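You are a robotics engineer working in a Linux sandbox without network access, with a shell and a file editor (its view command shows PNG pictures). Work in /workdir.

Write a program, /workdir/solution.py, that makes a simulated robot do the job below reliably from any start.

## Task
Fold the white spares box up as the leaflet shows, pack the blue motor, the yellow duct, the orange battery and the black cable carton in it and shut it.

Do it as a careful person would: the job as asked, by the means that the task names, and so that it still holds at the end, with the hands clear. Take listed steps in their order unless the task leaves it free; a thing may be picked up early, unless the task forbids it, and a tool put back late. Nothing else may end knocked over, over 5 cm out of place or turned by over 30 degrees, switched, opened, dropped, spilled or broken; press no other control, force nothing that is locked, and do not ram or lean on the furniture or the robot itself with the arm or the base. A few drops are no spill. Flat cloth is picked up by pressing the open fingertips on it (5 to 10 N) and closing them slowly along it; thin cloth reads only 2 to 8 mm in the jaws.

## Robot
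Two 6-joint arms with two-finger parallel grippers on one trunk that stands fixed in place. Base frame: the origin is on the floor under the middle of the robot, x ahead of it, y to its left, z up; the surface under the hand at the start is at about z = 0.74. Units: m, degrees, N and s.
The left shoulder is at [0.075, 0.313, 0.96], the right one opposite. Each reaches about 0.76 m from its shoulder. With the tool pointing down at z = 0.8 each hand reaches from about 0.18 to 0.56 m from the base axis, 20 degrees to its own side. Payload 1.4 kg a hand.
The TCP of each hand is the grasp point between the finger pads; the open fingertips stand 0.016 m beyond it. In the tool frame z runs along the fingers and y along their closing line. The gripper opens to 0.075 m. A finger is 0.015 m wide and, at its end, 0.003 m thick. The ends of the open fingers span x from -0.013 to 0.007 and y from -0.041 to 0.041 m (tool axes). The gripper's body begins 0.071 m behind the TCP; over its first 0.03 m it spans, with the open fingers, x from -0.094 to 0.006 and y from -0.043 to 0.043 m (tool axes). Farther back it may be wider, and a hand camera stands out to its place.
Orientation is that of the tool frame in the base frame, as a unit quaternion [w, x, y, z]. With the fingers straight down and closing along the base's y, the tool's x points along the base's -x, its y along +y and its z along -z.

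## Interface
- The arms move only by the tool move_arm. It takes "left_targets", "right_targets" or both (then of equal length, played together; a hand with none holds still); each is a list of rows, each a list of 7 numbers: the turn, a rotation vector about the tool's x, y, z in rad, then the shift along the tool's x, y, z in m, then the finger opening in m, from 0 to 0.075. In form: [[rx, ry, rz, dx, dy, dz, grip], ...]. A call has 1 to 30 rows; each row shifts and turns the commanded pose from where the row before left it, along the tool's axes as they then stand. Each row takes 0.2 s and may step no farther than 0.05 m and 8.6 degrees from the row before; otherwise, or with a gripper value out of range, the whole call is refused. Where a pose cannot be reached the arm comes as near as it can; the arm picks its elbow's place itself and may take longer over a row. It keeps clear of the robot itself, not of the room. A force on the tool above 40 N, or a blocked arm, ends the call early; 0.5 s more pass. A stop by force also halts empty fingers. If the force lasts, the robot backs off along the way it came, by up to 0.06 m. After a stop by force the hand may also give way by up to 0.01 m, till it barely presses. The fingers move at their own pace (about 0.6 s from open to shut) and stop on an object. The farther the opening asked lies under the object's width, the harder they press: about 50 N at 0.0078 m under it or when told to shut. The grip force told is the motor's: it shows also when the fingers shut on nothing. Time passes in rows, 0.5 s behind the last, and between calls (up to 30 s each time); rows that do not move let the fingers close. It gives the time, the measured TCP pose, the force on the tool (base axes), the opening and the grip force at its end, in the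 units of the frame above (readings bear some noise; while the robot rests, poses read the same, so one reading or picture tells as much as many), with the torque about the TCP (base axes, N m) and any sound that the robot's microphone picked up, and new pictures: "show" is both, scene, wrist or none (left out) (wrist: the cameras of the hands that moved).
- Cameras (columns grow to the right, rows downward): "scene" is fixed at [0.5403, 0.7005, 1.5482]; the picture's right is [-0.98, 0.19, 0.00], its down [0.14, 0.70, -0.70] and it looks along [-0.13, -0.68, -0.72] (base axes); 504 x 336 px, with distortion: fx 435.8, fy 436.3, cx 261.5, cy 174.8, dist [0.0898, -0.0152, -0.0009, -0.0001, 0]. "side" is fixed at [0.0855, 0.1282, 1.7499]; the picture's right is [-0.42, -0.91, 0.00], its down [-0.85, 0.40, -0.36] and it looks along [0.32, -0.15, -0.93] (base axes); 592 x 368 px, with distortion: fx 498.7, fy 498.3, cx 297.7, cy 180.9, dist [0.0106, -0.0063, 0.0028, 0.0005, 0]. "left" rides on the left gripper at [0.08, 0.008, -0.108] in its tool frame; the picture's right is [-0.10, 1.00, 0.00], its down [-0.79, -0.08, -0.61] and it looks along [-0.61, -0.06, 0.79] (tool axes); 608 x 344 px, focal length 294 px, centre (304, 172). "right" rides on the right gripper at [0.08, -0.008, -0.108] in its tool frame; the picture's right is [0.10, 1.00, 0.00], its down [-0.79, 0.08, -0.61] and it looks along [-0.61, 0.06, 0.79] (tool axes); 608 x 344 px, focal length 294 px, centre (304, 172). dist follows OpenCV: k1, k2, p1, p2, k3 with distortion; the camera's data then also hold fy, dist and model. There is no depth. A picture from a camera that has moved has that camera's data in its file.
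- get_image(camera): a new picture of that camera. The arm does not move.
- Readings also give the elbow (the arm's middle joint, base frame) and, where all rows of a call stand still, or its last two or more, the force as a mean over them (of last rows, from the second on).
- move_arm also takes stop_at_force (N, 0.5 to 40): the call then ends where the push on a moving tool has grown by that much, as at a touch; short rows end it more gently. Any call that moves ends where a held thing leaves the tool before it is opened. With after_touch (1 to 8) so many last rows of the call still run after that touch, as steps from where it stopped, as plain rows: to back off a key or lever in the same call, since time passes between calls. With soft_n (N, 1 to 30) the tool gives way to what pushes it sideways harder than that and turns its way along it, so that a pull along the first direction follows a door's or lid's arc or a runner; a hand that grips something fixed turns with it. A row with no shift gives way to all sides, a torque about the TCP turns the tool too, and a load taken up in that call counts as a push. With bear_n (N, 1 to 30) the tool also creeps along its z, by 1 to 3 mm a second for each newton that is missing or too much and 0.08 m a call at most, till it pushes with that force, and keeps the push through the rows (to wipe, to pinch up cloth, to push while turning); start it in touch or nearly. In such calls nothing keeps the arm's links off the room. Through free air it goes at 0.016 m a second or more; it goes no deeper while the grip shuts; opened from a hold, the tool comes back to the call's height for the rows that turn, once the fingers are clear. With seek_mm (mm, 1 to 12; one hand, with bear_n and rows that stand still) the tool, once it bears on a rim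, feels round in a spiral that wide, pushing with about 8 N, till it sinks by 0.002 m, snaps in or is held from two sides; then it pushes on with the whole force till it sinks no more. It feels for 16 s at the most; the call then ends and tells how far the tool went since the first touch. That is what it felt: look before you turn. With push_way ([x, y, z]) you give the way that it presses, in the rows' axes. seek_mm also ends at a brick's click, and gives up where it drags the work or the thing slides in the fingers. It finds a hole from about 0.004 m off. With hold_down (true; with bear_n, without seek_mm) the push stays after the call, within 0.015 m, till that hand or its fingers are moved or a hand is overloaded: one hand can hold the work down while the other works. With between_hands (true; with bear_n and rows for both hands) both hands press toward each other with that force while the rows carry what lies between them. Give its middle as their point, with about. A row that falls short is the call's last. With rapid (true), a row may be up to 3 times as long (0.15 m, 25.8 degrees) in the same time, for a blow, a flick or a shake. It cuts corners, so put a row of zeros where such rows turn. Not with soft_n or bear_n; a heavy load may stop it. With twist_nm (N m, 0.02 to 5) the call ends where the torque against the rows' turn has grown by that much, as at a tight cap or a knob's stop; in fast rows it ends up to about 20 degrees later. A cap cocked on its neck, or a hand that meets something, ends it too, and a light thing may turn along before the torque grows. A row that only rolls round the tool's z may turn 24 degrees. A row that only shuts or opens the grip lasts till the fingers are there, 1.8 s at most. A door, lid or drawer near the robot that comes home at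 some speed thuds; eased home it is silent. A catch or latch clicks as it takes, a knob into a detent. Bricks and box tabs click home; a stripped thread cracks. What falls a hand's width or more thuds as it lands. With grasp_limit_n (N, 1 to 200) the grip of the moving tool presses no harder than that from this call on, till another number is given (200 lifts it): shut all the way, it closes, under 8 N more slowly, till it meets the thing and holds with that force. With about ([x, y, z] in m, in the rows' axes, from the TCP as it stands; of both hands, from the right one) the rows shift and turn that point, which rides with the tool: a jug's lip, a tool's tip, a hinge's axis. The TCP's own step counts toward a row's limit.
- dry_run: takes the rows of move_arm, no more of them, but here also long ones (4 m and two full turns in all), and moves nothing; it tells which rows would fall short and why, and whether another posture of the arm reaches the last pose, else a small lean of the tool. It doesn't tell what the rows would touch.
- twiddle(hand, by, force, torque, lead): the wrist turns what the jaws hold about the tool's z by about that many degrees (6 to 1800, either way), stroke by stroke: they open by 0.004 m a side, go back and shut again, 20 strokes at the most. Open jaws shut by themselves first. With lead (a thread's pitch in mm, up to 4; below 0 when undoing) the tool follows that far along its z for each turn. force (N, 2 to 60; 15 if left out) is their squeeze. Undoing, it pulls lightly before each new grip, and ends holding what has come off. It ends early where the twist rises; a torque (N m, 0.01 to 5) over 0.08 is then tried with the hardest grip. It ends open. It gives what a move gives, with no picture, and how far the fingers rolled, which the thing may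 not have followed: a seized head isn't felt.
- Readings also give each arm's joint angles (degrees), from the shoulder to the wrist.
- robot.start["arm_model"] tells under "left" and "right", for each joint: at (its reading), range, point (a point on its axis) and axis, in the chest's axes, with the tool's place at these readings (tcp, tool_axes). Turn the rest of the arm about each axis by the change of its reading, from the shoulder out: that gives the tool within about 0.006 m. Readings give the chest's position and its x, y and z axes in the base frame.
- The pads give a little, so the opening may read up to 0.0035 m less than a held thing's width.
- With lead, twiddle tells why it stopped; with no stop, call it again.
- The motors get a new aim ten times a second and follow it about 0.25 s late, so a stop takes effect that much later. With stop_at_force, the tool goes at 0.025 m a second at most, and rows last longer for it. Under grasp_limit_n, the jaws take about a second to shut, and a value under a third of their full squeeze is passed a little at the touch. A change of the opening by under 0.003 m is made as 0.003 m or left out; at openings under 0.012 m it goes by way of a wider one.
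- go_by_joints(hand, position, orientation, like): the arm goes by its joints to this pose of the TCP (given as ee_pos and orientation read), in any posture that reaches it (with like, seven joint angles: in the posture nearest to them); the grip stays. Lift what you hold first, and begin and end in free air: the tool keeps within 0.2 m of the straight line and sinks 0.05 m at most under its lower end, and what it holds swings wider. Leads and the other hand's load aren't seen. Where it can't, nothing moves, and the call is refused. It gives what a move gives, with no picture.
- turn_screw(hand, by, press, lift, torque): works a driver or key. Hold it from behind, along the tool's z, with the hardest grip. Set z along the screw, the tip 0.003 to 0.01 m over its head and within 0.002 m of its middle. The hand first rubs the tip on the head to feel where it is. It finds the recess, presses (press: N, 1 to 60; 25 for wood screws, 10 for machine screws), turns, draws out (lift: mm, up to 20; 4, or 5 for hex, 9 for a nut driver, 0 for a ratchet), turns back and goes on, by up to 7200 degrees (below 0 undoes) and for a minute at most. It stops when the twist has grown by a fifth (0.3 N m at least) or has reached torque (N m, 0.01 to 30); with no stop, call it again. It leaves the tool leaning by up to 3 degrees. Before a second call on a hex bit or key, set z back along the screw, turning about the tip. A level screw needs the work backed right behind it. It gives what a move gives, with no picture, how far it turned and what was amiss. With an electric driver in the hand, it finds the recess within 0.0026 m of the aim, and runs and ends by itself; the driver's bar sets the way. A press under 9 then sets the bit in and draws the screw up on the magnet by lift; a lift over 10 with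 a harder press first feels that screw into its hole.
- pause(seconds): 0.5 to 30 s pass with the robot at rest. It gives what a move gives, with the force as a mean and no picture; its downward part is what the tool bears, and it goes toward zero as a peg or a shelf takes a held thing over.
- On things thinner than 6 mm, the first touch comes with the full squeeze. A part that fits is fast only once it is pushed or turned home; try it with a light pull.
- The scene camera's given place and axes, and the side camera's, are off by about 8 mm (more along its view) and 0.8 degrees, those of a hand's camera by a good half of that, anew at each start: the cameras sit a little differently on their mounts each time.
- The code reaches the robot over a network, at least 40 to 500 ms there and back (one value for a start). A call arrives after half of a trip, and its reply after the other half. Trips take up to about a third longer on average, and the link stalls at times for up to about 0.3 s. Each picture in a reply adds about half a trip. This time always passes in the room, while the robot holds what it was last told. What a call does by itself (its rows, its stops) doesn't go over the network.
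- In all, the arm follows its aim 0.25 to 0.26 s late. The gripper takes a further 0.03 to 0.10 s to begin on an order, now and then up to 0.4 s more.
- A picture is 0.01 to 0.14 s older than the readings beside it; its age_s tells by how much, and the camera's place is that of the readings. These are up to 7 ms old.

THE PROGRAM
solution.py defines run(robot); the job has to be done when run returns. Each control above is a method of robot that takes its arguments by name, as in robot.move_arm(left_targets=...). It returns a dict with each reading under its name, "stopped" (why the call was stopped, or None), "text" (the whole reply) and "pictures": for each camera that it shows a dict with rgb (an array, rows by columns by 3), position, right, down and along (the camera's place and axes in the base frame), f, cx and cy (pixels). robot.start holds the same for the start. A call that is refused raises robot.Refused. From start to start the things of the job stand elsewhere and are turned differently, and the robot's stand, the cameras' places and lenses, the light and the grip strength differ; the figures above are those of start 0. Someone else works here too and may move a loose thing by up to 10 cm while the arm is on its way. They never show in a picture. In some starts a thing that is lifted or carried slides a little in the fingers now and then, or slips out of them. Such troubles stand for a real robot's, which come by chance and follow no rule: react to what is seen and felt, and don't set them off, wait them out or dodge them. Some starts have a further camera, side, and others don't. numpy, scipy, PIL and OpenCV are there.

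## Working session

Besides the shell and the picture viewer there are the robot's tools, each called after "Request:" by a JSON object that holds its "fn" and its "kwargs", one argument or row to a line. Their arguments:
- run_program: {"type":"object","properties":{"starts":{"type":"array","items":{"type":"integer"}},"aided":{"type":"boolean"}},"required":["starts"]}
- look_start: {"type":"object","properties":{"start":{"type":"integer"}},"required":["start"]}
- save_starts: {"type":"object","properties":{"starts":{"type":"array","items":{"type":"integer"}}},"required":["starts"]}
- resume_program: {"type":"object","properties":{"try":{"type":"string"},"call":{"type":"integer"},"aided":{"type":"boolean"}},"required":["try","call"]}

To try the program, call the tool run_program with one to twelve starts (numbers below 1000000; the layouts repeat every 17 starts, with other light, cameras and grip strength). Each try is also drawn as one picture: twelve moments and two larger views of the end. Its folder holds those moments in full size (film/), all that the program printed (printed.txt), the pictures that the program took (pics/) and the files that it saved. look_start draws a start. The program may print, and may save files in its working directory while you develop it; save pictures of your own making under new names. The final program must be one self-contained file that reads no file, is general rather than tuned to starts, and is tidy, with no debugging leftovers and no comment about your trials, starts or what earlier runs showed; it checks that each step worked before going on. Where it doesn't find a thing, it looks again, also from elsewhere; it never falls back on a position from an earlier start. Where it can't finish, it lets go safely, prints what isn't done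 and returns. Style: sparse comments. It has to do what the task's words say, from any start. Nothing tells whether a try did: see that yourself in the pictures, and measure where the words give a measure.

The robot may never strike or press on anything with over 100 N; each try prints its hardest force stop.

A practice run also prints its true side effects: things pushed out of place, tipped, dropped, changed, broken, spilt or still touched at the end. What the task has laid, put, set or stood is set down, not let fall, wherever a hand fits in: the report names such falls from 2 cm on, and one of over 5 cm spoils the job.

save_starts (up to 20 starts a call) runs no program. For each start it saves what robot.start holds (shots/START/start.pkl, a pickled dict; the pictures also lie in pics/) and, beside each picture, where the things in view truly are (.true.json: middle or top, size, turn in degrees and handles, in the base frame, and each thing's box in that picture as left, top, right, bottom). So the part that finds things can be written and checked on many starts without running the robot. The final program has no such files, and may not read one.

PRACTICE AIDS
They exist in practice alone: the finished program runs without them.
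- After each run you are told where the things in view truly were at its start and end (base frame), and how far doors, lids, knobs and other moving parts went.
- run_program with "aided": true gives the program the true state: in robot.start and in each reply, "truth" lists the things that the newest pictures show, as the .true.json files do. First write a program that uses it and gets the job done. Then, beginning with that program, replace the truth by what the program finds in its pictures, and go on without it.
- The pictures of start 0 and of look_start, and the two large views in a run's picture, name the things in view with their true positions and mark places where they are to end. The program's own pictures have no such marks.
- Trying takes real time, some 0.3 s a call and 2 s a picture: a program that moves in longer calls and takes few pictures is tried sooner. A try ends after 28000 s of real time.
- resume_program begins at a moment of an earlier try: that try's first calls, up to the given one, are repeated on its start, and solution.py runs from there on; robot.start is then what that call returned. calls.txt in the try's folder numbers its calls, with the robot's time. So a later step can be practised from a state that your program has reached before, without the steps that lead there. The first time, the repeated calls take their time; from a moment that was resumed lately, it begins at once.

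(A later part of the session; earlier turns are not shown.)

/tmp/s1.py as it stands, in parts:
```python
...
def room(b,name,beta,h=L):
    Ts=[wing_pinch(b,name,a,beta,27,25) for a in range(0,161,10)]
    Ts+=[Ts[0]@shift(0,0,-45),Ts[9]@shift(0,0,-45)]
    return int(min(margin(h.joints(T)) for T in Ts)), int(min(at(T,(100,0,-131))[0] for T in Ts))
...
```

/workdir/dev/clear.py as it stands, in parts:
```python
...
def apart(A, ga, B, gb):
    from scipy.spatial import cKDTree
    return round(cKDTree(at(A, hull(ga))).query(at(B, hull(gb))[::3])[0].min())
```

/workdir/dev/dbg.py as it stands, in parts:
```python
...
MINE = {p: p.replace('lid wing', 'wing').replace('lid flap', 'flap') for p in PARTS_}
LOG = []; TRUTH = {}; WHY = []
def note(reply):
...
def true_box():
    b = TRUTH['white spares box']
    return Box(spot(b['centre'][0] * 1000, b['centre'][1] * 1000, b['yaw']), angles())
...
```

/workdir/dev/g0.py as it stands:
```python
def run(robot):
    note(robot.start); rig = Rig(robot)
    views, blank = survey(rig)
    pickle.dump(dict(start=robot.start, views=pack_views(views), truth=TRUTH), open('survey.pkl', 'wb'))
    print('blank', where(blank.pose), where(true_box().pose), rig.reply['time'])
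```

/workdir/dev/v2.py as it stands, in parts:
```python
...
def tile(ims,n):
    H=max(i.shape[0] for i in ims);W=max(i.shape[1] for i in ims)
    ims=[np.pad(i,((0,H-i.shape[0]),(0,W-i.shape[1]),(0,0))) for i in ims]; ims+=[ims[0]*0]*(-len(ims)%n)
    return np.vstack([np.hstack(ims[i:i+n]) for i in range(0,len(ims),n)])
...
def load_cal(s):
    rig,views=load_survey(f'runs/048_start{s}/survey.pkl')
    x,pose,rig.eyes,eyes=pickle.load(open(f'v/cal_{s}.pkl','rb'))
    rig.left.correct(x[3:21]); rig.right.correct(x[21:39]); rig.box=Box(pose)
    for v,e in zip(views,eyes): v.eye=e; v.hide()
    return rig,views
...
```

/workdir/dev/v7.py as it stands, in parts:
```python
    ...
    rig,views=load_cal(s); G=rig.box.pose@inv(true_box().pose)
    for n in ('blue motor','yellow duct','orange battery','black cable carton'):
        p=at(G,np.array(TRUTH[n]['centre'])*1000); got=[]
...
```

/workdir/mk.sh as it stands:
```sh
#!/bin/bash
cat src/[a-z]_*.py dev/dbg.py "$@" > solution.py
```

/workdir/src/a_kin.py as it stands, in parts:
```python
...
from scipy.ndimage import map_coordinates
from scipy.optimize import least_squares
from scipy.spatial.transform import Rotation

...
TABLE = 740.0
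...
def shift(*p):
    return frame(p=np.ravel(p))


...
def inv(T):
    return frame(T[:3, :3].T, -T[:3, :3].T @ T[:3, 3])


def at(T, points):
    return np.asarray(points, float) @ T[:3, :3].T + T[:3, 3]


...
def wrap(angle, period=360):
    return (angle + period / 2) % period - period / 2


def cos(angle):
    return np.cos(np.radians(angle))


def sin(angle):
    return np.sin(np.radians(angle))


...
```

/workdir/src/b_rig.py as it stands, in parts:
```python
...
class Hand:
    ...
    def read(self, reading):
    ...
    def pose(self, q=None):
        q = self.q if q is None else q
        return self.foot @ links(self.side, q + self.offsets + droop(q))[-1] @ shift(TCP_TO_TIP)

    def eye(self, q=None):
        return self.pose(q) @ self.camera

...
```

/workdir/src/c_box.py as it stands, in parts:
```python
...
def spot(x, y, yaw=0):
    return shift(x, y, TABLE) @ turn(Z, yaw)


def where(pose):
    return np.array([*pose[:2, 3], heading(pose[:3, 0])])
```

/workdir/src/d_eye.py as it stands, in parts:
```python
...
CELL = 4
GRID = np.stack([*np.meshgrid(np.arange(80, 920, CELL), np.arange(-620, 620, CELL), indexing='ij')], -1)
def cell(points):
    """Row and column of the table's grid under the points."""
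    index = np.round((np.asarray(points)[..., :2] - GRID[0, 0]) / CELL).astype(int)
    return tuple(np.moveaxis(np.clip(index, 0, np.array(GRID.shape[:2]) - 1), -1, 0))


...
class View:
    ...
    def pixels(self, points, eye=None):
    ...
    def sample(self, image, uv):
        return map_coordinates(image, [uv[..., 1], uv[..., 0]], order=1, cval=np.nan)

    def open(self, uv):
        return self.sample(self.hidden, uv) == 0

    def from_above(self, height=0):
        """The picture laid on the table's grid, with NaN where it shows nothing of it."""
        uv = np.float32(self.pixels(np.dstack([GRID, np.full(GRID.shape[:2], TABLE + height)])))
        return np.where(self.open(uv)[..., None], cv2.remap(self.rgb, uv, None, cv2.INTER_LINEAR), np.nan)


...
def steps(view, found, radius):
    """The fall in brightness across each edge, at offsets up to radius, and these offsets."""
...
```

```bash
cd /workdir; git init -q 2>/dev/null; mv src/e_survey.py src/f_survey.py; cat > src/e_room.py <<'EOF'


# ---- the table and what stands on it ----

FLOOR = np.dstack([GRID, np.full(GRID.shape[:2], TABLE)])


def middle_of(values, axis):
    return np.ma.median(np.ma.masked_invalid(values), axis).filled(np.nan)


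def apart_from(thing):
    return thing.distance(FLOOR.reshape(-1, 3)).reshape(GRID.shape[:2])


def table_edge(lines, places):
    """The place at which all pictures change colour along a whole line."""
    step = np.nan_to_num(middle_of(middle_of(np.abs(np.log(lines[:, 2:] / lines[:, :-2])).sum(3), 0), 1))
    return places[1 + step.argmax()] if step.max() > 0.1 else places[0]


class Room:
    def __init__(self, views, box):
        blank = apart_from(box)
        maps = np.array([view.from_above() + 8 for view in views])
        names = np.array([view.name for view in views])
        self.greys = {name: middle_of(maps[names == name][:, np.abs(blank - 35) < 25].reshape(-1, 3), 0) for name in set(names)}
        maps /= np.array([self.greys[name] for name in names])[:, None, None]
        maps[:, blank < 8] = np.nan
        self.near = table_edge(maps[:, 10:80, 85:235], GRID[10:80, 0, 0])
        self.right = table_edge(maps[:, 45:130, 10:105].swapaxes(1, 2), GRID[0, 10:105, 1])
        plain = (np.abs(np.log(maps.mean(3)) + 0.1) < 0.4) & (maps.max(3) < 1.13 * maps.min(3))
        seen = np.isfinite(maps[..., 0])
        self.bare = np.any([cv2.erode(np.uint8(p | ~s), np.ones((3, 3))) & s for p, s in zip(plain, seen)], 0) | (blank < 14)
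        self.filled = ~self.bare & (seen.any(0) | (GRID[..., 0] > 560)) & self.bears(FLOOR)
        self.clear([])

    def clear(self, parts):
        """Takes the parts off the map of what must be kept away from."""
        for part in parts:
            self.bare |= apart_from(part) < 16
        filled = cv2.morphologyEx(np.uint8(self.filled & ~self.bare), cv2.MORPH_OPEN, np.ones((4, 4)))
        filled |= np.maximum.accumulate(cv2.morphologyEx(filled, cv2.MORPH_OPEN, np.ones((1, 45))), 0)
        self.apart = CELL * (cv2.distanceTransform(1 - filled, cv2.DIST_L2, 5) - cv2.distanceTransform(filled, cv2.DIST_L2, 5))

    def bears(self, points, spare=8):
        return (points[..., 0] > self.near + spare) & (points[..., 1] > self.right + spare)

    def distance(self, points):
        """Things are taken to be steep hills on their footprints."""
        beside, height = self.apart[cell(points)], points[:, 2] - TABLE
        return np.max([beside, (1.8 * beside + height - 20) / 2.06, height - 280], 0)


Kind = namedtuple('Kind', 'size tint berth')
KINDS = {'black cable carton': Kind((68, 28, 18), None, (12, 4, 90)),
         'orange battery': Kind((68, 20, 20), (0.8, -0.8), (-22, 4, 90)),
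         'yellow duct': Kind((48, 48, 26), (0.2, -1.3), (62, 2, 0)),
         'blue motor': Kind((50, 50, 28), (-0.55, 0.45), (-64, 2, 0))}


class Part:
    """A thing to pack; its frame lies under its middle, x along its length."""

    def __init__(self, name, pose):
        self.name, self.pose = name, pose
        self.size = np.array(KINDS[name].size, float)
        self.round = self.size[0] == self.size[1]

    def points(self):
        angles = np.arange(0, 360, 15)
        ring = np.c_[cos(angles), sin(angles)] if self.round else np.array([(-1, -1), (-1, 1), (1, -1), (1, 1)])
        return at(self.pose, np.vstack([np.c_[ring / 2, np.full(len(ring), z)] for z in (0, 1)]) * self.size)

    def balls(self):
        length, width, height = self.size
        points = [(x * (length - width) / 2, 0, height / 2) for x in (-1, 0, 1)]
        return np.c_[at(self.pose, points), np.full(3, width / 2 + 2)]

    def distance(self, points):
        local = np.abs(at(inv(self.pose), points) - Z * self.size / 2)
        if self.round:
            local[:, 0], local[:, 1] = np.hypot(local[:, 0], local[:, 1]), 0
        return np.linalg.norm((local - self.size / 2).clip(0), axis=1)


def tinted(view, grey, name):
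    """How much each pixel has the part's colour, from 0 to 1, or NaN where the robot is."""
    rgb = (view.rgb + 8) / grey
    hue, tint = np.log(rgb[..., ::2] / rgb[..., 1:2]), KINDS[name].tint
    if tint is None:
        share = ((0.85 - rgb.max(2)) / 0.3).clip(0, 1) * (2 - 7 * np.linalg.norm(hue, axis=2)).clip(0, 1)
    else:
        along, across = np.moveaxis(hue @ np.array([tint, (-tint[1], tint[0])]).T / np.dot(tint, tint), 2, 0)
        share = (2 * along - 0.3).clip(0, 1) * (2 - 4.5 * np.abs(across) / (np.abs(along) + 0.05)).clip(0, 1)
    return np.float32(np.where(view.hidden > 0, np.nan, share))


def likeness(views, images, part, reach):
    """How sharply the part's colour ends at its outline, from 0 to 1."""
    points, total, weight = part.points(), 0, 1e-3
    for view, image in zip(views, images):
        uv = view.pixels(points)
        scale = view.focal[0] / np.linalg.norm(points.mean(0) - view.eye[:3, 3])
        ring = cv2.convexHull(np.float32(uv))[:, 0]
        if len(ring) > 2 and uv.min() > -500:
            ring = np.r_[ring, ring[:1]]
            length = np.r_[0, np.cumsum(np.linalg.norm(np.diff(ring, axis=0), axis=1))]
            ring = np.array([np.interp(np.linspace(0, length[-1], 49), length, column) for column in ring.T]).T
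            normals = np.diff(ring, axis=0)[:, ::-1] * [1, -1] * 48 / length[-1]
            offsets = max(reach * scale, 1.5) * np.array([-1, -0.4, 0.4, 1])
            fall = view.sample(image, (ring[1:] + ring[:-1])[:, None] / 2 + offsets[:, None] * normals[:, None]) @ [1, 1, -1, -1]
            total += scale * np.nansum(fall) / 96
            weight += scale * (0.9 * np.isfinite(fall).mean() + 0.1 * np.isfinite(fall).any())
    return total / weight


def find_part(rig, views, name):
    """The part as the pictures show it, or None; it is sought where it was, then all over the table."""
    images = [tinted(view, rig.room.greys[view.name], name) for view in views]

    def fitted(x, y, yaws, floor):
        part = lambda v: Part(name, shift(0, 0, floor) @ spot(*v))
        v = np.array([x, y, max(yaws, key=lambda yaw: likeness(views, images, part((x, y, yaw)), 7))])
        for reach in (7, 2.5):
            v = minimize(lambda v: -likeness(views, images, part(v), reach), v, method='Nelder-Mead',
                         options=dict(initial_simplex=v + reach * np.r_[np.eye(3), [np.zeros(3)]], xatol=0.3, fatol=0.01)).x
        return likeness(views, images, part(v), 4), part(v)

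    found = []
    if name in rig.parts:
        *place, yaw = where(rig.parts[name].pose)
        found.append(fitted(*place, [yaw], rig.parts[name].pose[2, 3] - TABLE))
    if not found or found[0][0] < 0.5:
        shares = np.array([view.sample(image, view.pixels(FLOOR + 14 * Z)) for view, image in zip(views, images)])
        votes = np.nansum(shares, 0) / (np.isfinite(shares).sum(0) + 0.5) * rig.room.bears(FLOOR)
        votes = cv2.GaussianBlur(votes, (0, 0), 2.5) - cv2.GaussianBlur(votes, (0, 0), 9)
        for other in rig.parts.values():
            if other.name != name:
                votes[apart_from(other) < 5] = 0
        votes[GRID[..., 0] > 780] = 0
        for _ in range(3):
            place = GRID.reshape(-1, 2)[votes.argmax()]
            found.append(fitted(*place, range(0, 180, 15), 0))
            votes[np.linalg.norm(GRID - place, axis=2) < 45] = 0
    score, part = max(found, key=lambda pair: pair[0])
    SCORES[name] = [round(s, 2) for s, _ in found]
    return part if score > 0.35 else None
EOF
sed -i 's/^from scipy.optimize import least_squares/from scipy.optimize import least_squares, minimize/' src/a_kin.py
sed -i 's/^LOG = \[\]; TRUTH = {}; WHY = \[\]/LOG = []; TRUTH = {}; WHY = []; SCORES = {}/' dev/dbg.py
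cat > dev/v8.py <<'EOF'
exec(open('dev/v2.py').read().split("if __name__")[0])
ims=[]
for s in (0,2,5,7,11,14):
    rig,views=load_cal(s); G=rig.box.pose@inv(true_box().pose)
    for tag,vs in (('all',views),('noside',[v for v in views if v.name!='side'])):
        t0=time.time(); rig.parts={}
        rig.room=Room(vs,rig.box); t1=time.time(); out=[]
        for n in list(KINDS)[::-1]:
            p=find_part(rig,vs,n)
            if p is None: out.append((n,None,SCORES[n])); continue
            rig.parts[n]=p; T=G@spot(*np.array(TRUTH[n]['centre'][:2])*1000,TRUTH[n]['yaw'])
            d=where(p.pose)-where(T); d[2]=0 if p.round else wrap(d[2],180); out.append((d,*map(float,SCORES[n])))
        rig.room.clear(rig.parts.values()); print(s,tag,rig.room.near,rig.room.right,*out,round(t1-t0,1),round(time.time()-t1,1))
        I=np.nan_to_num(middle_of(np.array([v.from_above() for v in vs]),0)); r=rig.room
        I[r.apart<0]=I[r.apart<0]*0.5+[120,0,0]; I[~r.bears(FLOOR,0)]*=[1,1,1.8]; I[~r.bare&(r.apart>=0)&r.bears(FLOOR,0)]+=[0,50,0]
        ims.append(np.uint8(I.clip(0,255))[::-1,::-1,::-1])
cv2.imwrite('v/a.png',tile(ims,4))
EOF
./mk.sh dev/g0.py; python dev/v8.py
```

```text
0 all 132 -280 (array([ 1. , -0.2,  0. ]), 0.51, 0.06, 0.0) (array([-0.7, -0.8,  0. ]), 0.61, 0.61, 0.01) (array([ 0.3, -2.9,  4. ]), 0.49, 0.49, 0.04) (array([0.5, 0.8, 0.2]), 0.52, 0.22, 0.21) 0.7 6.0
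0 noside 132 -280 (array([ 1.2, -0. ,  0. ]), 0.51, 0.08, 0.0) (array([-0.8, -0.9,  0. ]), 0.61, 0.61, 0.02) (array([-0.2, -2.9,  4. ]), 0.46, 0.46, 0.04) ('black cable carton', None, [np.float64(0.15), np.float64(0.22), np.float64(0.21)]) 0.6 4.7
2 all 324 -424 (array([1.2, 0.6, 0. ]), 0.5, 0.05, 0.0) (array([ 0.4, -1.3,  0. ]), 0.55, 0.06, 0.01) (array([ 2.1, -1.3, -6.2]), 0.5, 0.5, 0.04) (array([ 1.9,  0.8, -0.1]), 0.23, 0.66, 0.2) 0.7 6.5
2 noside 324 -428 (array([1.7, 0.6, 0. ]), 0.51, 0.06, 0.0) (array([ 0.3, -1.4,  0. ]), 0.57, 0.57, 0.0) (array([ 3.7, -5.4, -5. ]), 0.49, 0.49, 0.03) ('black cable carton', None, [np.float64(0.24), np.float64(0.25), np.float64(0.07)]) 0.6 5.8
5 all 148 -324 (array([-0.9, -1.1,  0. ]), 0.65, 0.08, 0.0) (array([-2.3, -1.8,  0. ]), 0.69, 0.69, 0.01) (array([-0.4,  2.4, -2.6]), 0.46, 0.46, 0.06) (array([-0.3,  0.2, -0.2]), 0.64, 0.13, 0.15) 0.6 6.3
5 noside 148 -324 (array([-1. , -1.1,  0. ]), 0.69, 0.69, 0.01) (array([-2.3, -1.7,  0. ]), 0.71, 0.72, 0.01) (array([-0.4,  2.9, -3.2]), 0.45, 0.45, 0.1) ('black cable carton', None, [np.float64(0.22), np.float64(0.13), np.float64(0.15)]) 0.6 6.6
7 all 220 -420 (array([-0.3, -0.6,  0. ]), 0.58, 0.58, 0.06) (array([-1.8, -1.2,  0. ]), 0.64, 0.65, 0.01) (array([ 1.4, -0.9, -0.5]), 0.52, 0.52, 0.08) (array([-0.4,  1.2, -0.1]), 0.56, 0.14, 0.29) 0.6 6.4
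7 noside 220 -420 (array([-0.4, -0.5,  0. ]), 0.6, 0.6, 0.0) (array([-1.8, -1.2,  0. ]), 0.66, 0.66, 0.01) (array([ 0.9, -3.1, -4.4]), 0.48, 0.48, 0.13) ('black cable carton', None, [np.float64(0.32), np.float64(0.13), np.float64(0.23)]) 0.6 5.1
11 all 172 -472 (array([0.8, 0.8, 0. ]), 0.58, 0.58, 0.0) (array([-0.1, -2.2,  0. ]), 0.67, 0.05, 0.0) (array([ 0. , -3.2, -3.1]), 0.52, 0.52, 0.04) (array([-0.9,  0.8,  0.1]), 0.54, 0.12, 0.09) 0.7 6.4
11 noside 172 -472 (array([0.8, 0.8, 0. ]), 0.61, 0.61, 0.0) (array([-0.2, -2.1,  0. ]), 0.69, 0.69, 0.0) (array([-0.3, -3.7, -6.6]), 0.52, 0.52, 0.52) (array([-1.1,  1. ,  1.1]), 0.51, 0.27, 0.19) 0.5 4.8
14 all 128 -376 (array([-1.4,  1. ,  0. ]), 0.68, 0.07, 0.68) (array([-3.5,  0.7,  0. ]), 0.61, 0.61, 0.02) (array([ 0.5, -1.6,  6.7]), 0.47, 0.06, 0.06) ('black cable carton', None, [np.float64(0.12), np.float64(0.25), np.float64(0.23)]) 0.7 6.5
14 noside 128 -372 (array([-1.4,  1. ,  0. ]), 0.68, 0.07, 0.68) (array([-3.5,  0.7,  0. ]), 0.61, 0.61, 0.02) (array([-0.7, -0.2, -3.3]), 0.47, 0.47, 0.06) (array([1.1, 0.8, 0.8]), 0.6, 0.11, 0.16) 0.5 5.6
```

View /workdir/v/a.png

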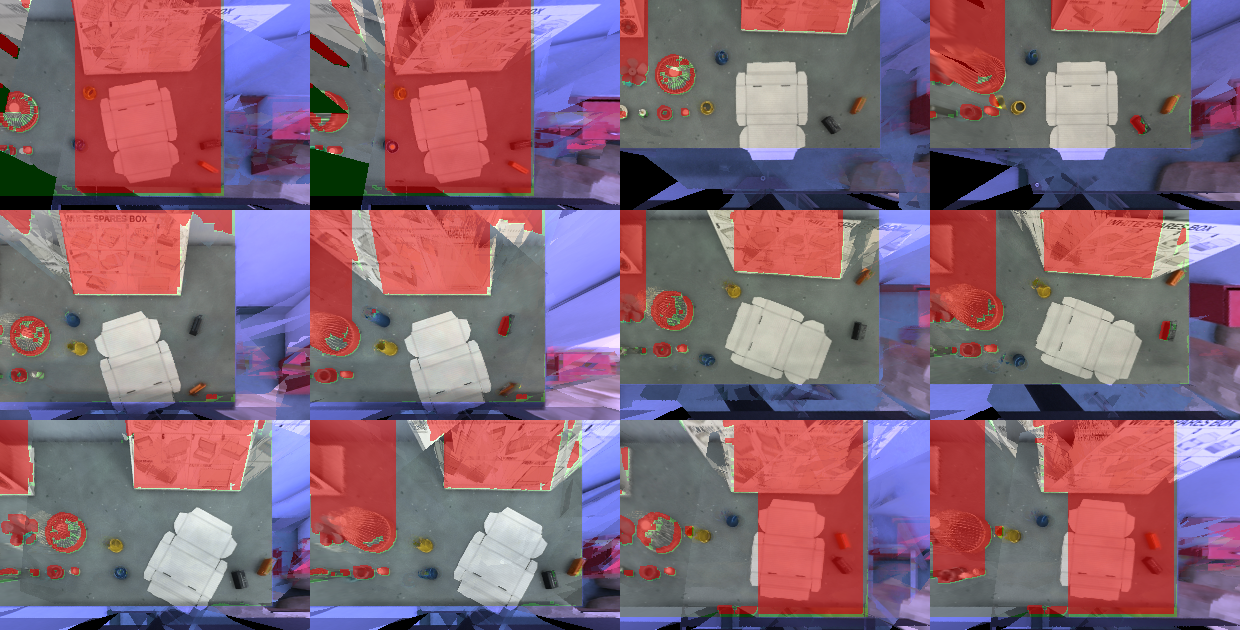

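```bash
cd /workdir; python - <<'EOF'
p='src/e_room.py'; s=open(p).read()
s=s.replace('''    """The place at which all pictures change colour along a whole line."""
    step = np.nan_to_num(middle_of(middle_of(np.abs(np.log(lines[:, 2:] / lines[:, :-2])).sum(3), 0), 1))
    return places[1 + step.argmax()] if step.max() > 0.1 else places[0]
''','''    """The innermost place at which the pictures change colour along a whole line."""
    step = np.nan_to_num(middle_of(middle_of(np.abs(np.log(lines[:, 2:] / lines[:, :-2])).sum(3), 0), 1))
    STEPS.append(step)
    return places[max(find_peaks(step, prominence=0.09)[0], default=-1) + 1]
''')
s=s.replace("filled |= np.maximum.accumulate(cv2.morphologyEx(filled, cv2.MORPH_OPEN, np.ones((1, 45))), 0)","filled |= np.maximum.accumulate(cv2.morphologyEx(filled, cv2.MORPH_OPEN, np.ones((1, 55))) & (GRID[..., 0] > 480), 0)")
s=s.replace('''Kind = namedtuple('Kind', 'size tint berth')
KINDS = {'black cable carton': Kind((68, 28, 18), None, (12, 4, 90)),
         'orange battery': Kind((68, 20, 20), (0.8, -0.8), (-22, 4, 90)),
         'yellow duct': Kind((48, 48, 26), (0.2, -1.3), (62, 2, 0)),
         'blue motor': Kind((50, 50, 28), (-0.55, 0.45), (-64, 2, 0))}
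''','''Kind = namedtuple('Kind', 'size layers tint berth')  # layers: height and inset; tint: log of red and blue over green
KINDS = {'black cable carton': Kind((68, 28, 18), [(0, 0), (18, 0)], None, (12, 4, 90)),
         'orange battery': Kind((68, 20, 20), [(0, 4), (4, 0.5), (16, 0.5), (20, 4)], (0.8, -0.8), (-22, 4, 90)),
         'yellow duct': Kind((48, 48, 26), [(0, -2), (2, -2), (26, 2)], (0.2, -1.3), (62, 2, 0)),
         'blue motor': Kind((50, 50, 28), [(0, 0), (28, 0)], (-0.55, 0.45), (-64, 2, 0))}
''')
s=s.replace("np.vstack([np.c_[ring / 2, np.full(len(ring), z)] for z in (0, 1)]) * self.size)","np.vstack([np.c_[ring * (self.size[:2] / 2 - inset), np.full(len(ring), z)]\n                                        for z, inset in KINDS[self.name].layers]))")
a=s.index("        shares = np.array([view.sample"); b=s.index("    score, part = max(found")
s=s[:a]+'''        shares = np.array([view.sample(image, view.pixels(FLOOR + 12 * Z)) for view, image in zip(views, images)])
        votes = np.nansum(shares, 0) / (np.isfinite(shares).sum(0) + 0.5)
        votes = (cv2.GaussianBlur(votes, (0, 0), 2.5) - cv2.GaussianBlur(votes, (0, 0), 9)) * rig.room.bears(FLOOR, 12)
        votes[(GRID[..., 0] > 760) | (np.abs(GRID[..., 1]) > 520)] = 0
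        for other in rig.parts.values():
            if other.name != name:
                votes[apart_from(other) < 5] = 0
        rough = []
        for _ in range(8):
            place = GRID.reshape(-1, 2)[votes.argmax()]
            votes[np.linalg.norm(GRID - place, axis=2) < 40] = 0
            rough.append(max((likeness(views, images, Part(name, spot(*place, yaw)), 8), *place, yaw) for yaw in range(0, 180, 20)))
        ROUGH[name] = np.array(rough)
        found += [fitted(*place, 0) for _, *place in sorted(rough)[-2:]]
'''+s[b:]
s=s.replace("def fitted(x, y, yaws, floor):","def fitted(x, y, yaw, floor):").replace("v = np.array([x, y, max(yaws, key=lambda yaw: likeness(views, images, part((x, y, yaw)), 7))])","v = np.array([x, y, yaw], float)")
s=s.replace('''        *place, yaw = where(rig.parts[name].pose)
        found.append(fitted(*place, [yaw], rig.parts[name].pose[2, 3] - TABLE))''','''        found.append(fitted(*where(rig.parts[name].pose), rig.parts[name].pose[2, 3] - TABLE))''')
open(p,'w').write(s)
EOF
sed -i 's/^from scipy.spatial.transform/from scipy.signal import find_peaks\n&/' src/a_kin.py
sed -i 's/SCORES = {}/SCORES = {}; ROUGH = {}; STEPS = []/' dev/dbg.py
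sed -i "s/        I=np.nan_to_num(middle_of(np.array/        if tag=='noside': print('   ',(ROUGH['black cable carton'][:,:3]*[100,1,1]).astype(int).tolist(),[[(int(i),int(100*q[i])) for i in find_peaks(q,prominence=0.03)[0]] for q in STEPS[-2:]])\n&/" dev/v8.py
./mk.sh dev/g0.py; python dev/v8.py | sed 's/array//g'
```

```text
0 all 348 -280 ('blue motor', None, [np.float64(0.0), np.float64(0.06)]) (([0.6, 0.2, 0. ]), 0.06, 0.68) ('orange battery', None, [np.float64(0.0), np.float64(0.01)]) ('black cable carton', None, [np.float64(0.1), np.float64(0.15)]) 0.8 5.2
0 noside 352 -280 ('blue motor', None, [np.float64(0.0), np.float64(0.06)]) (([0.5, 0.1, 0. ]), 0.7, 0.7) ('orange battery', None, [np.float64(0.0), np.float64(0.0)]) ('black cable carton', None, [np.float64(0.13), np.float64(0.14)]) 0.6 4.9
    [[15, 748, 208], [2, 664, 396], [5, 624, 392], [3, 376, 516], [3, 640, 292], [8, 712, 228], [6, 368, -216], [4, 368, 324]] [[(2, 203), (11, 78), (16, 41), (50, 19), (53, 18), (57, 30)], [(27, 25), (74, 68)]]
2 all 324 -424 (([1.1, 0.6, 0. ]), 0.05, 0.5) (([ 1.6, -0.1,  0. ]), 0.04, 0.58) (([ 1.4, -0.1, -1.9]), 0.75, 0.75) ('black cable carton', None, [np.float64(0.21), np.float64(0.23)]) 0.8 5.3
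2 noside 324 -428 (([1.7, 0.6, 0. ]), 0.06, 0.51) (([1.4, 0.1, 0. ]), 0.62, 0.62) (([ 1.5, -0.4, -2.6]), 0.75, 0.75) ('black cable carton', None, [np.float64(0.21), np.float64(0.24)]) 0.5 4.3
    [[21, 424, -192], [19, 392, -216], [12, 456, 496], [4, 488, -288], [3, 608, 376], [7, 752, -412], [3, 592, 336], [3, 660, 352]] [[(8, 107), (25, 10), (50, 148)], [(37, 98)]]
5 all 192 -324 (([-0.9, -1.2,  0. ]), 0.07, 0.65) (([-0.8, -0.1,  0. ]), 0.75, 0.75) (([-0.3, -0.6, -1. ]), 0.15, 0.67) (([-0.3,  0.4, -0.1]), 0.64, 0.22) 0.7 5.4
5 noside 192 -324 (([-0.9, -1.2,  0. ]), 0.11, 0.69) (([-0.8, -0. ,  0. ]), 0.78, 0.78) (([-0.4, -0.7, -1. ]), 0.17, 0.7) (([-0.2,  0.3, -0.4]), 0.64, 0.63) 0.6 4.3
    [[19, 428, -148], [16, 468, -160], [6, 760, -44], [5, 760, -124], [2, 540, 408], [6, 760, -84], [4, 544, 452], [4, 408, 468]] [[(2, 41), (6, 73), (17, 43)], [(51, 6), (63, 62)]]
7 all 220 -420 (([-0.4, -0.6,  0. ]), 0.58, 0.58) (([-0.3, -0.4,  0. ]), 0.69, 0.69) (([ 0. ,  0.5, -1.5]), 0.68, 0.68) (([-0.3,  1. ,  0.1]), 0.56, 0.57) 0.6 5.3
7 noside 296 -420 (([-0.4, -0.6,  0. ]), 0.09, 0.6) (([-0.3, -0.3,  0. ]), 0.71, 0.71) (([-0.1,  0. , -2.1]), 0.67, 0.67) (([-0.3,  1.9, -1.2]), 0.54, 0.54) 0.5 4.6
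    [[33, 432, -308], [22, 464, -332], [9, 352, 500], [5, 652, -316], [15, 760, 84], [5, 684, 160], [15, 512, 384], [4, 336, 292]] [[(24, 58), (43, 14), (53, 12)], [(1, 37), (6, 17), (39, 83)]]
11 all 192 -472 (([0.6, 0.8, 0. ]), 0.58, 0.58) (([ 1.1, -0.5,  0. ]), 0.75, 0.75) (([-0.9, -0.1, -1.4]), 0.7, 0.7) (([-0.9,  0.9,  0.4]), 0.18, 0.54) 0.7 5.5
11 noside 296 -472 (([0.8, 0.8, 0. ]), 0.61, 0.61) (([ 1.1, -0.6,  0. ]), 0.78, 0.78) (([-1. ,  0.2, -2.5]), 0.68, 0.68) ('black cable carton', None, [np.float64(0.24), np.float64(0.19)]) 0.6 4.2
    [[24, 312, -304], [7, 328, -392], [15, 312, 448], [10, 436, 504], [24, 312, 488], [7, 464, 332], [5, 628, -456], [0, 436, 452]] [[(1, 29), (7, 18), (12, 119), (17, 35), (43, 13)], [(26, 47), (69, 10)]]
14 all 192 -376 (([-1.4,  1. ,  0. ]), 0.04, 0.68) (([-2.7,  1.2,  0. ]), 0.65, 0.65) (([0.9, 0.7, 0.8]), 0.79, 0.79) (([0.9, 0.5, 0.7]), 0.61, 0.6) 0.6 5.1
14 noside 192 -372 (([-1.4,  1. ,  0. ]), 0.04, 0.68) (([-2.7,  1.2,  0. ]), 0.65, 0.65) (([0.8, 0.7, 0.8]), 0.79, 0.8) (([1. , 1. , 0.6]), 0.6, 0.6) 0.5 4.3
    [[22, 352, -232], [21, 320, -256], [13, 724, 96], [8, 400, 452], [11, 692, 120], [11, 464, 420], [6, 476, 464], [4, 432, -224]] [[(1, 132), (11, 67), (17, 36)], [(51, 62), (75, 9)]]
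```

View /workdir/v/a.png

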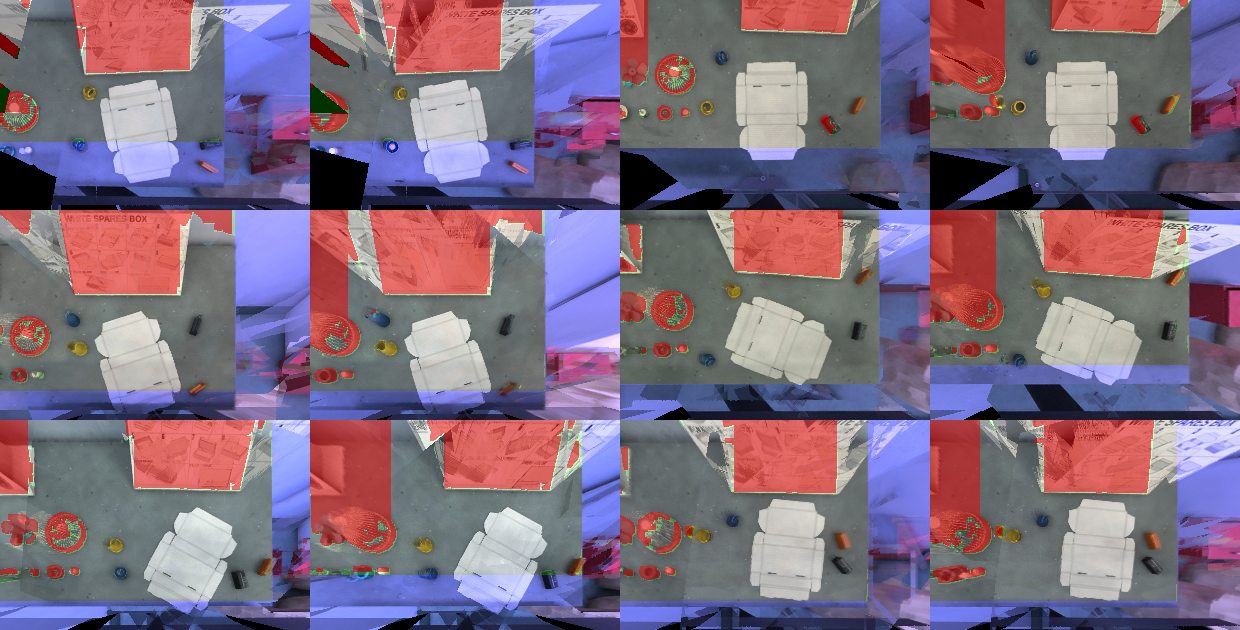

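```bash
cd /workdir; python - <<'EOF'
p='src/e_room.py'; s=open(p).read()
s=s.replace('''    step = np.nan_to_num(middle_of(middle_of(np.abs(np.log(lines[:, 2:] / lines[:, :-2])).sum(3), 0), 1))
''','''    steps = np.log(lines[:, 2:] / lines[:, :-2])
    step = np.where(np.isfinite(steps[..., 0]).sum(2) > 30, np.abs(middle_of(steps, 2)).sum(2), np.nan)
    step = np.nan_to_num(middle_of(step, 0))
''').replace("prominence=0.09","prominence=0.15").replace("maps[:, 10:80, 85:235]","maps[:, 10:80, 85:255]")
a=s.index("        votes = np.nansum(shares, 0)"); b=s.index("    score, part = max(found")
s=s[:a]+'''        votes = np.float32(np.nansum(shares, 0) / (np.isfinite(shares).sum(0) + 0.5))
        round_it = FLOOR[:25, :25].reshape(-1, 3)
        stencils = [Part(name, spot(*GRID[12, 12], yaw)).distance(round_it).reshape(25, 25) for yaw in range(0, 180, 15)]
        fits = np.array([cv2.filter2D(votes, -1, (d < 1) / (d < 1).sum() - (np.abs(d - 10) < 5) / (np.abs(d - 10) < 5).sum()) for d in stencils])
        fits *= rig.room.bears(FLOOR, 0) & (GRID[..., 0] < 760) & (np.abs(GRID[..., 1]) < 520)
        for other in rig.parts.values():
            fits *= (other.name == name) | (apart_from(other) > 3)
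        for _ in range(3):
            k, *index = np.unravel_index(fits.argmax(), fits.shape)
            found.append(fitted(*GRID[tuple(index)], 15 * k, 0))
            fits *= np.linalg.norm(GRID - GRID[tuple(index)], axis=2) > 50
            if found[-1][0] > 0.48:
                break
'''+s[b:]
open(p,'w').write(s)
EOF
sed -i "s/(ROUGH\['black cable carton'\]\[:,:3\]\*\[100,1,1\]).astype(int).tolist(),//" dev/v8.py
./mk.sh dev/g0.py; python dev/v8.py | sed 's/array//g'
```

```text
0 all 192 -280 (([ 0.9, -0.3,  0. ]), 0.51) (([0.6, 0.1, 0. ]), 0.68) (([ 1.2, -0.3,  1.2]), 0.72) (([0.4, 0.8, 0.2]), 0.52) 0.8 3.0
0 noside 188 -280 (([ 1. , -0.1,  0. ]), 0.51) (([0.4, 0.1, 0. ]), 0.7) (([ 1.1, -0.3,  1.5]), 0.69) (([0.5, 0.9, 0.2]), 0.5) 0.6 2.5
    [[(1, 102), (11, 31), (13, 21), (16, 39), (59, 9)], [(26, 8), (74, 53)]]
2 all 324 -424 (([1.1, 0.5, 0. ]), 0.5) (([ 1.6, -0.1,  0. ]), 0.58) (([ 1.4, -0. , -1.8]), 0.75) ('black cable carton', None, [np.float64(0.25), np.float64(0.11), np.float64(0.2)]) 0.7 3.4
2 noside 324 -428 (([1.7, 0.7, 0. ]), 0.51) (([1.3, 0. , 0. ]), 0.62) (([ 1.6, -0.4, -2.3]), 0.75) ('black cable carton', None, [np.float64(0.25), np.float64(0.34), np.float64(0.19)]) 0.6 2.8
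    [[(1, 5), (7, 115), (24, 6), (31, 5), (50, 64)], [(1, 9), (37, 182), (70, 5)]]
5 all 192 -324 (([-0.9, -1.1,  0. ]), 0.65) (([-0.7, -0.2,  0. ]), 0.75) (([-0.3, -0.7, -1. ]), 0.67) (([-0.2,  0.4, -0.1]), 0.64) 0.7 2.8
5 noside 192 -324 (([-1. , -1.1,  0. ]), 0.69) (([-0.8, -0. ,  0. ]), 0.78) (([-0.4, -0.7, -1.1]), 0.7) (([-0.2,  0.2, -0.1]), 0.63) 0.6 2.3
    [[(2, 46), (6, 66), (17, 32), (49, 4)], [(63, 38)]]
7 all 220 -420 (([-0.4, -0.6,  0. ]), 0.58) (([-0.2, -0.3,  0. ]), 0.69) (([-0.1,  0.6, -1.5]), 0.68) (([-0.5,  1.1, -0. ]), 0.57) 0.7 2.7
7 noside 220 -420 (([-0.3, -0.6,  0. ]), 0.6) (([-0.3, -0.3,  0. ]), 0.71) (([-0.2,  0.1, -2.1]), 0.67) ('black cable carton', None, [np.float64(0.27), np.float64(0.26), np.float64(0.13)]) 0.6 2.8
    [[(24, 48), (48, 5), (56, 8)], [(4, 6), (6, 13), (14, 7), (39, 92), (53, 5), (62, 4), (69, 4)]]
11 all 192 -468 (([1. , 0.8, 0. ]), 0.58) (([ 1.1, -0.4,  0. ]), 0.75) (([-0.8, -0.1, -1.2]), 0.7) (([-0.8,  0.8,  0.3]), 0.54) 0.7 2.6
11 noside 192 -472 (([1. , 0.8, 0. ]), 0.61) (([ 1.1, -0.5,  0. ]), 0.78) (([-1.1,  0.5, -2.2]), 0.68) ('black cable carton', None, [np.float64(0.21), np.float64(0.19), np.float64(0.14)]) 0.6 2.8
    [[(2, 8), (12, 132), (17, 40), (40, 8), (46, 6), (51, 10), (64, 5)], [(5, 4), (26, 19), (53, 6), (66, 6)]]
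14 all 192 -376 (([-1.6,  0.9,  0. ]), 0.68) (([-2.7,  1.2,  0. ]), 0.65) (([1. , 0.7, 0.9]), 0.79) (([1.1, 0.9, 1. ]), 0.6) 0.7 3.2
14 noside 192 -376 (([-1.6,  0.9,  0. ]), 0.68) (([-2.7,  1.2,  0. ]), 0.65) (([0.9, 0.7, 0.5]), 0.79) (([1. , 0.8, 1. ]), 0.6) 0.7 2.8
    [[(1, 104), (11, 37), (17, 36)], [(50, 40), (88, 5)]]
```

```bash
cd /workdir; cat > dev/v9.py <<'EOF'
exec(open('dev/v2.py').read().split("if __name__")[0])
ims=[]
for s in (2,7,11):
    rig,views=load_cal(s); G=rig.box.pose@inv(true_box().pose); rig.room=Room(views,rig.box); n='black cable carton'
    p=at(G,np.array(TRUTH[n]['centre'])*1000); a=[];b=[]
    for v in views:
        uv=v.pixels(p); r=int(60*v.focal[0]/np.linalg.norm(v.eye[:3,3]-p)*1.2)
        if v.open(uv[None])[0] and len(a)<12:
            crop=lambda I:cv2.resize(cv2.getRectSubPix(np.uint8(I.clip(0,255)),(2*r,2*r),tuple(map(float,uv))),(100,100),interpolation=cv2.INTER_CUBIC)
            a.append(crop((v.rgb+8)[...,::-1]/rig.room.greys[v.name][::-1]*150)); b.append(crop(np.nan_to_num(tinted(v,rig.room.greys[v.name],n),nan=.3)[...,None]*[255,255,255]))
    ims+=a+[a[0]*0]*(12-len(a))+b+[a[0]*0]*(12-len(a))
cv2.imwrite('v/a.png',tile(ims,12))
EOF
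python dev/v9.py
```

```text
(no output)
```

View /workdir/v/a.png

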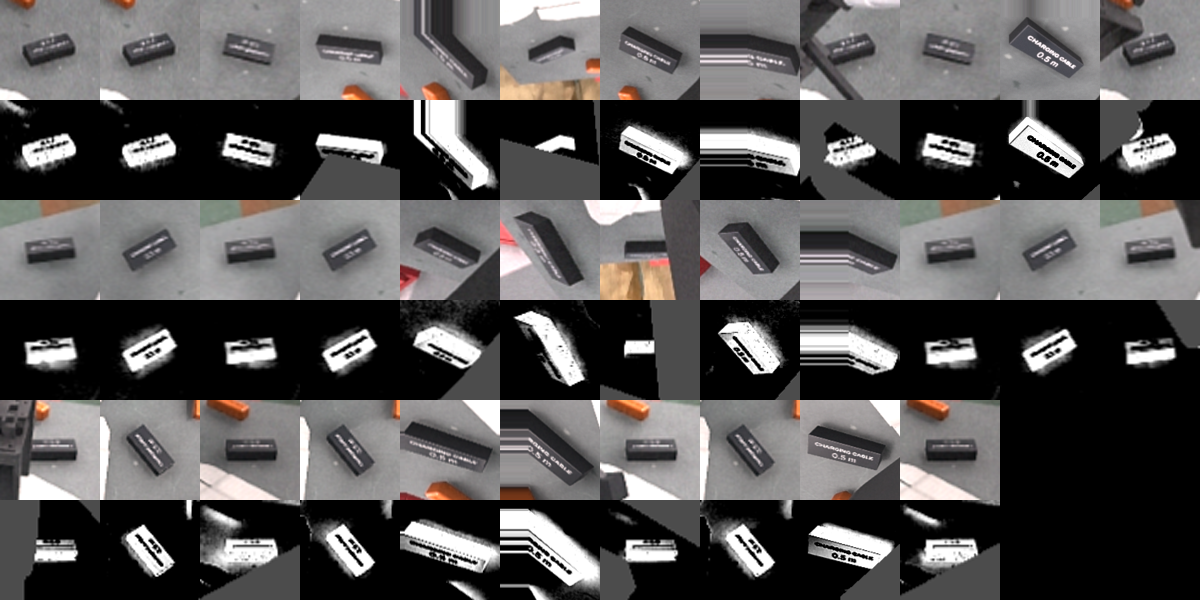

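```bash
cd /workdir; python - <<'EOF'
p='src/e_room.py'; s=open(p).read()
s=s.replace('''    return np.float32(np.where(view.hidden > 0, np.nan, share))''','''    size = int(np.clip(5 * view.focal[0] / (view.eye[2, 3] - TABLE), 2, 8)) * 2 + 1
    share = cv2.morphologyEx(cv2.medianBlur(np.float32(share), 3), cv2.MORPH_CLOSE, np.ones((size, size)))
    return np.where(view.hidden > 0, np.nan, share)''').replace("((0.85 - rgb.max(2)) / 0.3)","((0.78 - rgb.max(2)) / 0.28)").replace("    STEPS.append(step)\n","")
open(p,'w').write(s)
EOF
sed -i "/if tag=='noside'/d" dev/v8.py
./mk.sh dev/g0.py; python dev/v8.py | sed 's/array//g'
```

```text
0 all 192 -280 (([ 1.1, -0.1,  0. ]), 0.5) (([0.5, 0.1, 0. ]), 0.68) (([ 1.3, -0.3,  1.2]), 0.69) (([0.8, 1. , 0.6]), 0.59) 0.8 3.2
0 noside 188 -280 (([1.5, 0.2, 0. ]), 0.51) (([0.4, 0.1, 0. ]), 0.69) (([ 1.3, -0.1,  1.7]), 0.66) (([0.9, 1.1, 0.8]), 0.54) 0.6 2.3
2 all 324 -424 (([1.1, 0.6, 0. ]), 0.49) (([ 1.6, -0.1,  0. ]), 0.58) (([ 1.5, -0.2, -1.9]), 0.74) (([ 1.8,  0.9, -0.2]), 0.66) 0.7 2.8
2 noside 324 -428 (([2.2, 0.5, 0. ]), 0.5) (([ 1.5, -0.1,  0. ]), 0.63) (([ 1.6, -0.6, -2.6]), 0.75) (([ 1.8,  0.8, -0.2]), 0.66) 0.6 2.6
5 all 192 -324 (([-0.9, -1.2,  0. ]), 0.65) (([-0.8, -0. ,  0. ]), 0.75) (([-0.3, -0.7, -1.1]), 0.68) (([-0. ,  0.4, -0.5]), 0.63) 0.7 3.1
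5 noside 192 -324 (([-0.9, -1.1,  0. ]), 0.69) (([-0.7, -0.1,  0. ]), 0.78) (([-0.4, -0.8, -1.4]), 0.71) (([-0.1,  0.3, -0.5]), 0.63) 0.6 2.3
7 all 220 -420 (([-0.4, -0.5,  0. ]), 0.58) (([-0.2, -0.2,  0. ]), 0.7) (([ 0.2,  0.3, -1.4]), 0.67) (([-0.4,  1.1, -0.4]), 0.57) 0.7 2.7
7 noside 220 -420 (([-0.4, -0.5,  0. ]), 0.61) (([-0.2, -0.3,  0. ]), 0.72) (([-0.3, -0. , -2. ]), 0.66) (([-0.4,  1.9, -1.9]), 0.51) 0.6 2.2
11 all 192 -468 (([0.9, 0.7, 0. ]), 0.59) (([ 1.1, -0.5,  0. ]), 0.76) (([-0.9, -0.2, -1.8]), 0.69) (([-0.9,  1.2,  0.2]), 0.59) 0.7 2.6
11 noside 192 -472 (([0.8, 1. , 0. ]), 0.62) (([ 1.1, -0.5,  0. ]), 0.78) (([-1. ,  0.1, -3.1]), 0.68) (([-0.9,  1.3,  0.1]), 0.54) 0.6 2.5
14 all 192 -376 (([-1.2,  1. ,  0. ]), 0.69) (([-2.7,  1.2,  0. ]), 0.66) (([0.6, 0.6, 0.9]), 0.78) (([ 1.6,  0.5, -0.5]), 0.61) 0.7 3.0
14 noside 192 -376 (([-1.2,  1. ,  0. ]), 0.69) (([-2.7,  1.2,  0. ]), 0.66) (([0.9, 0.7, 0.7]), 0.78) (([1.1, 0.9, 0.8]), 0.64) 0.6 2.6
```

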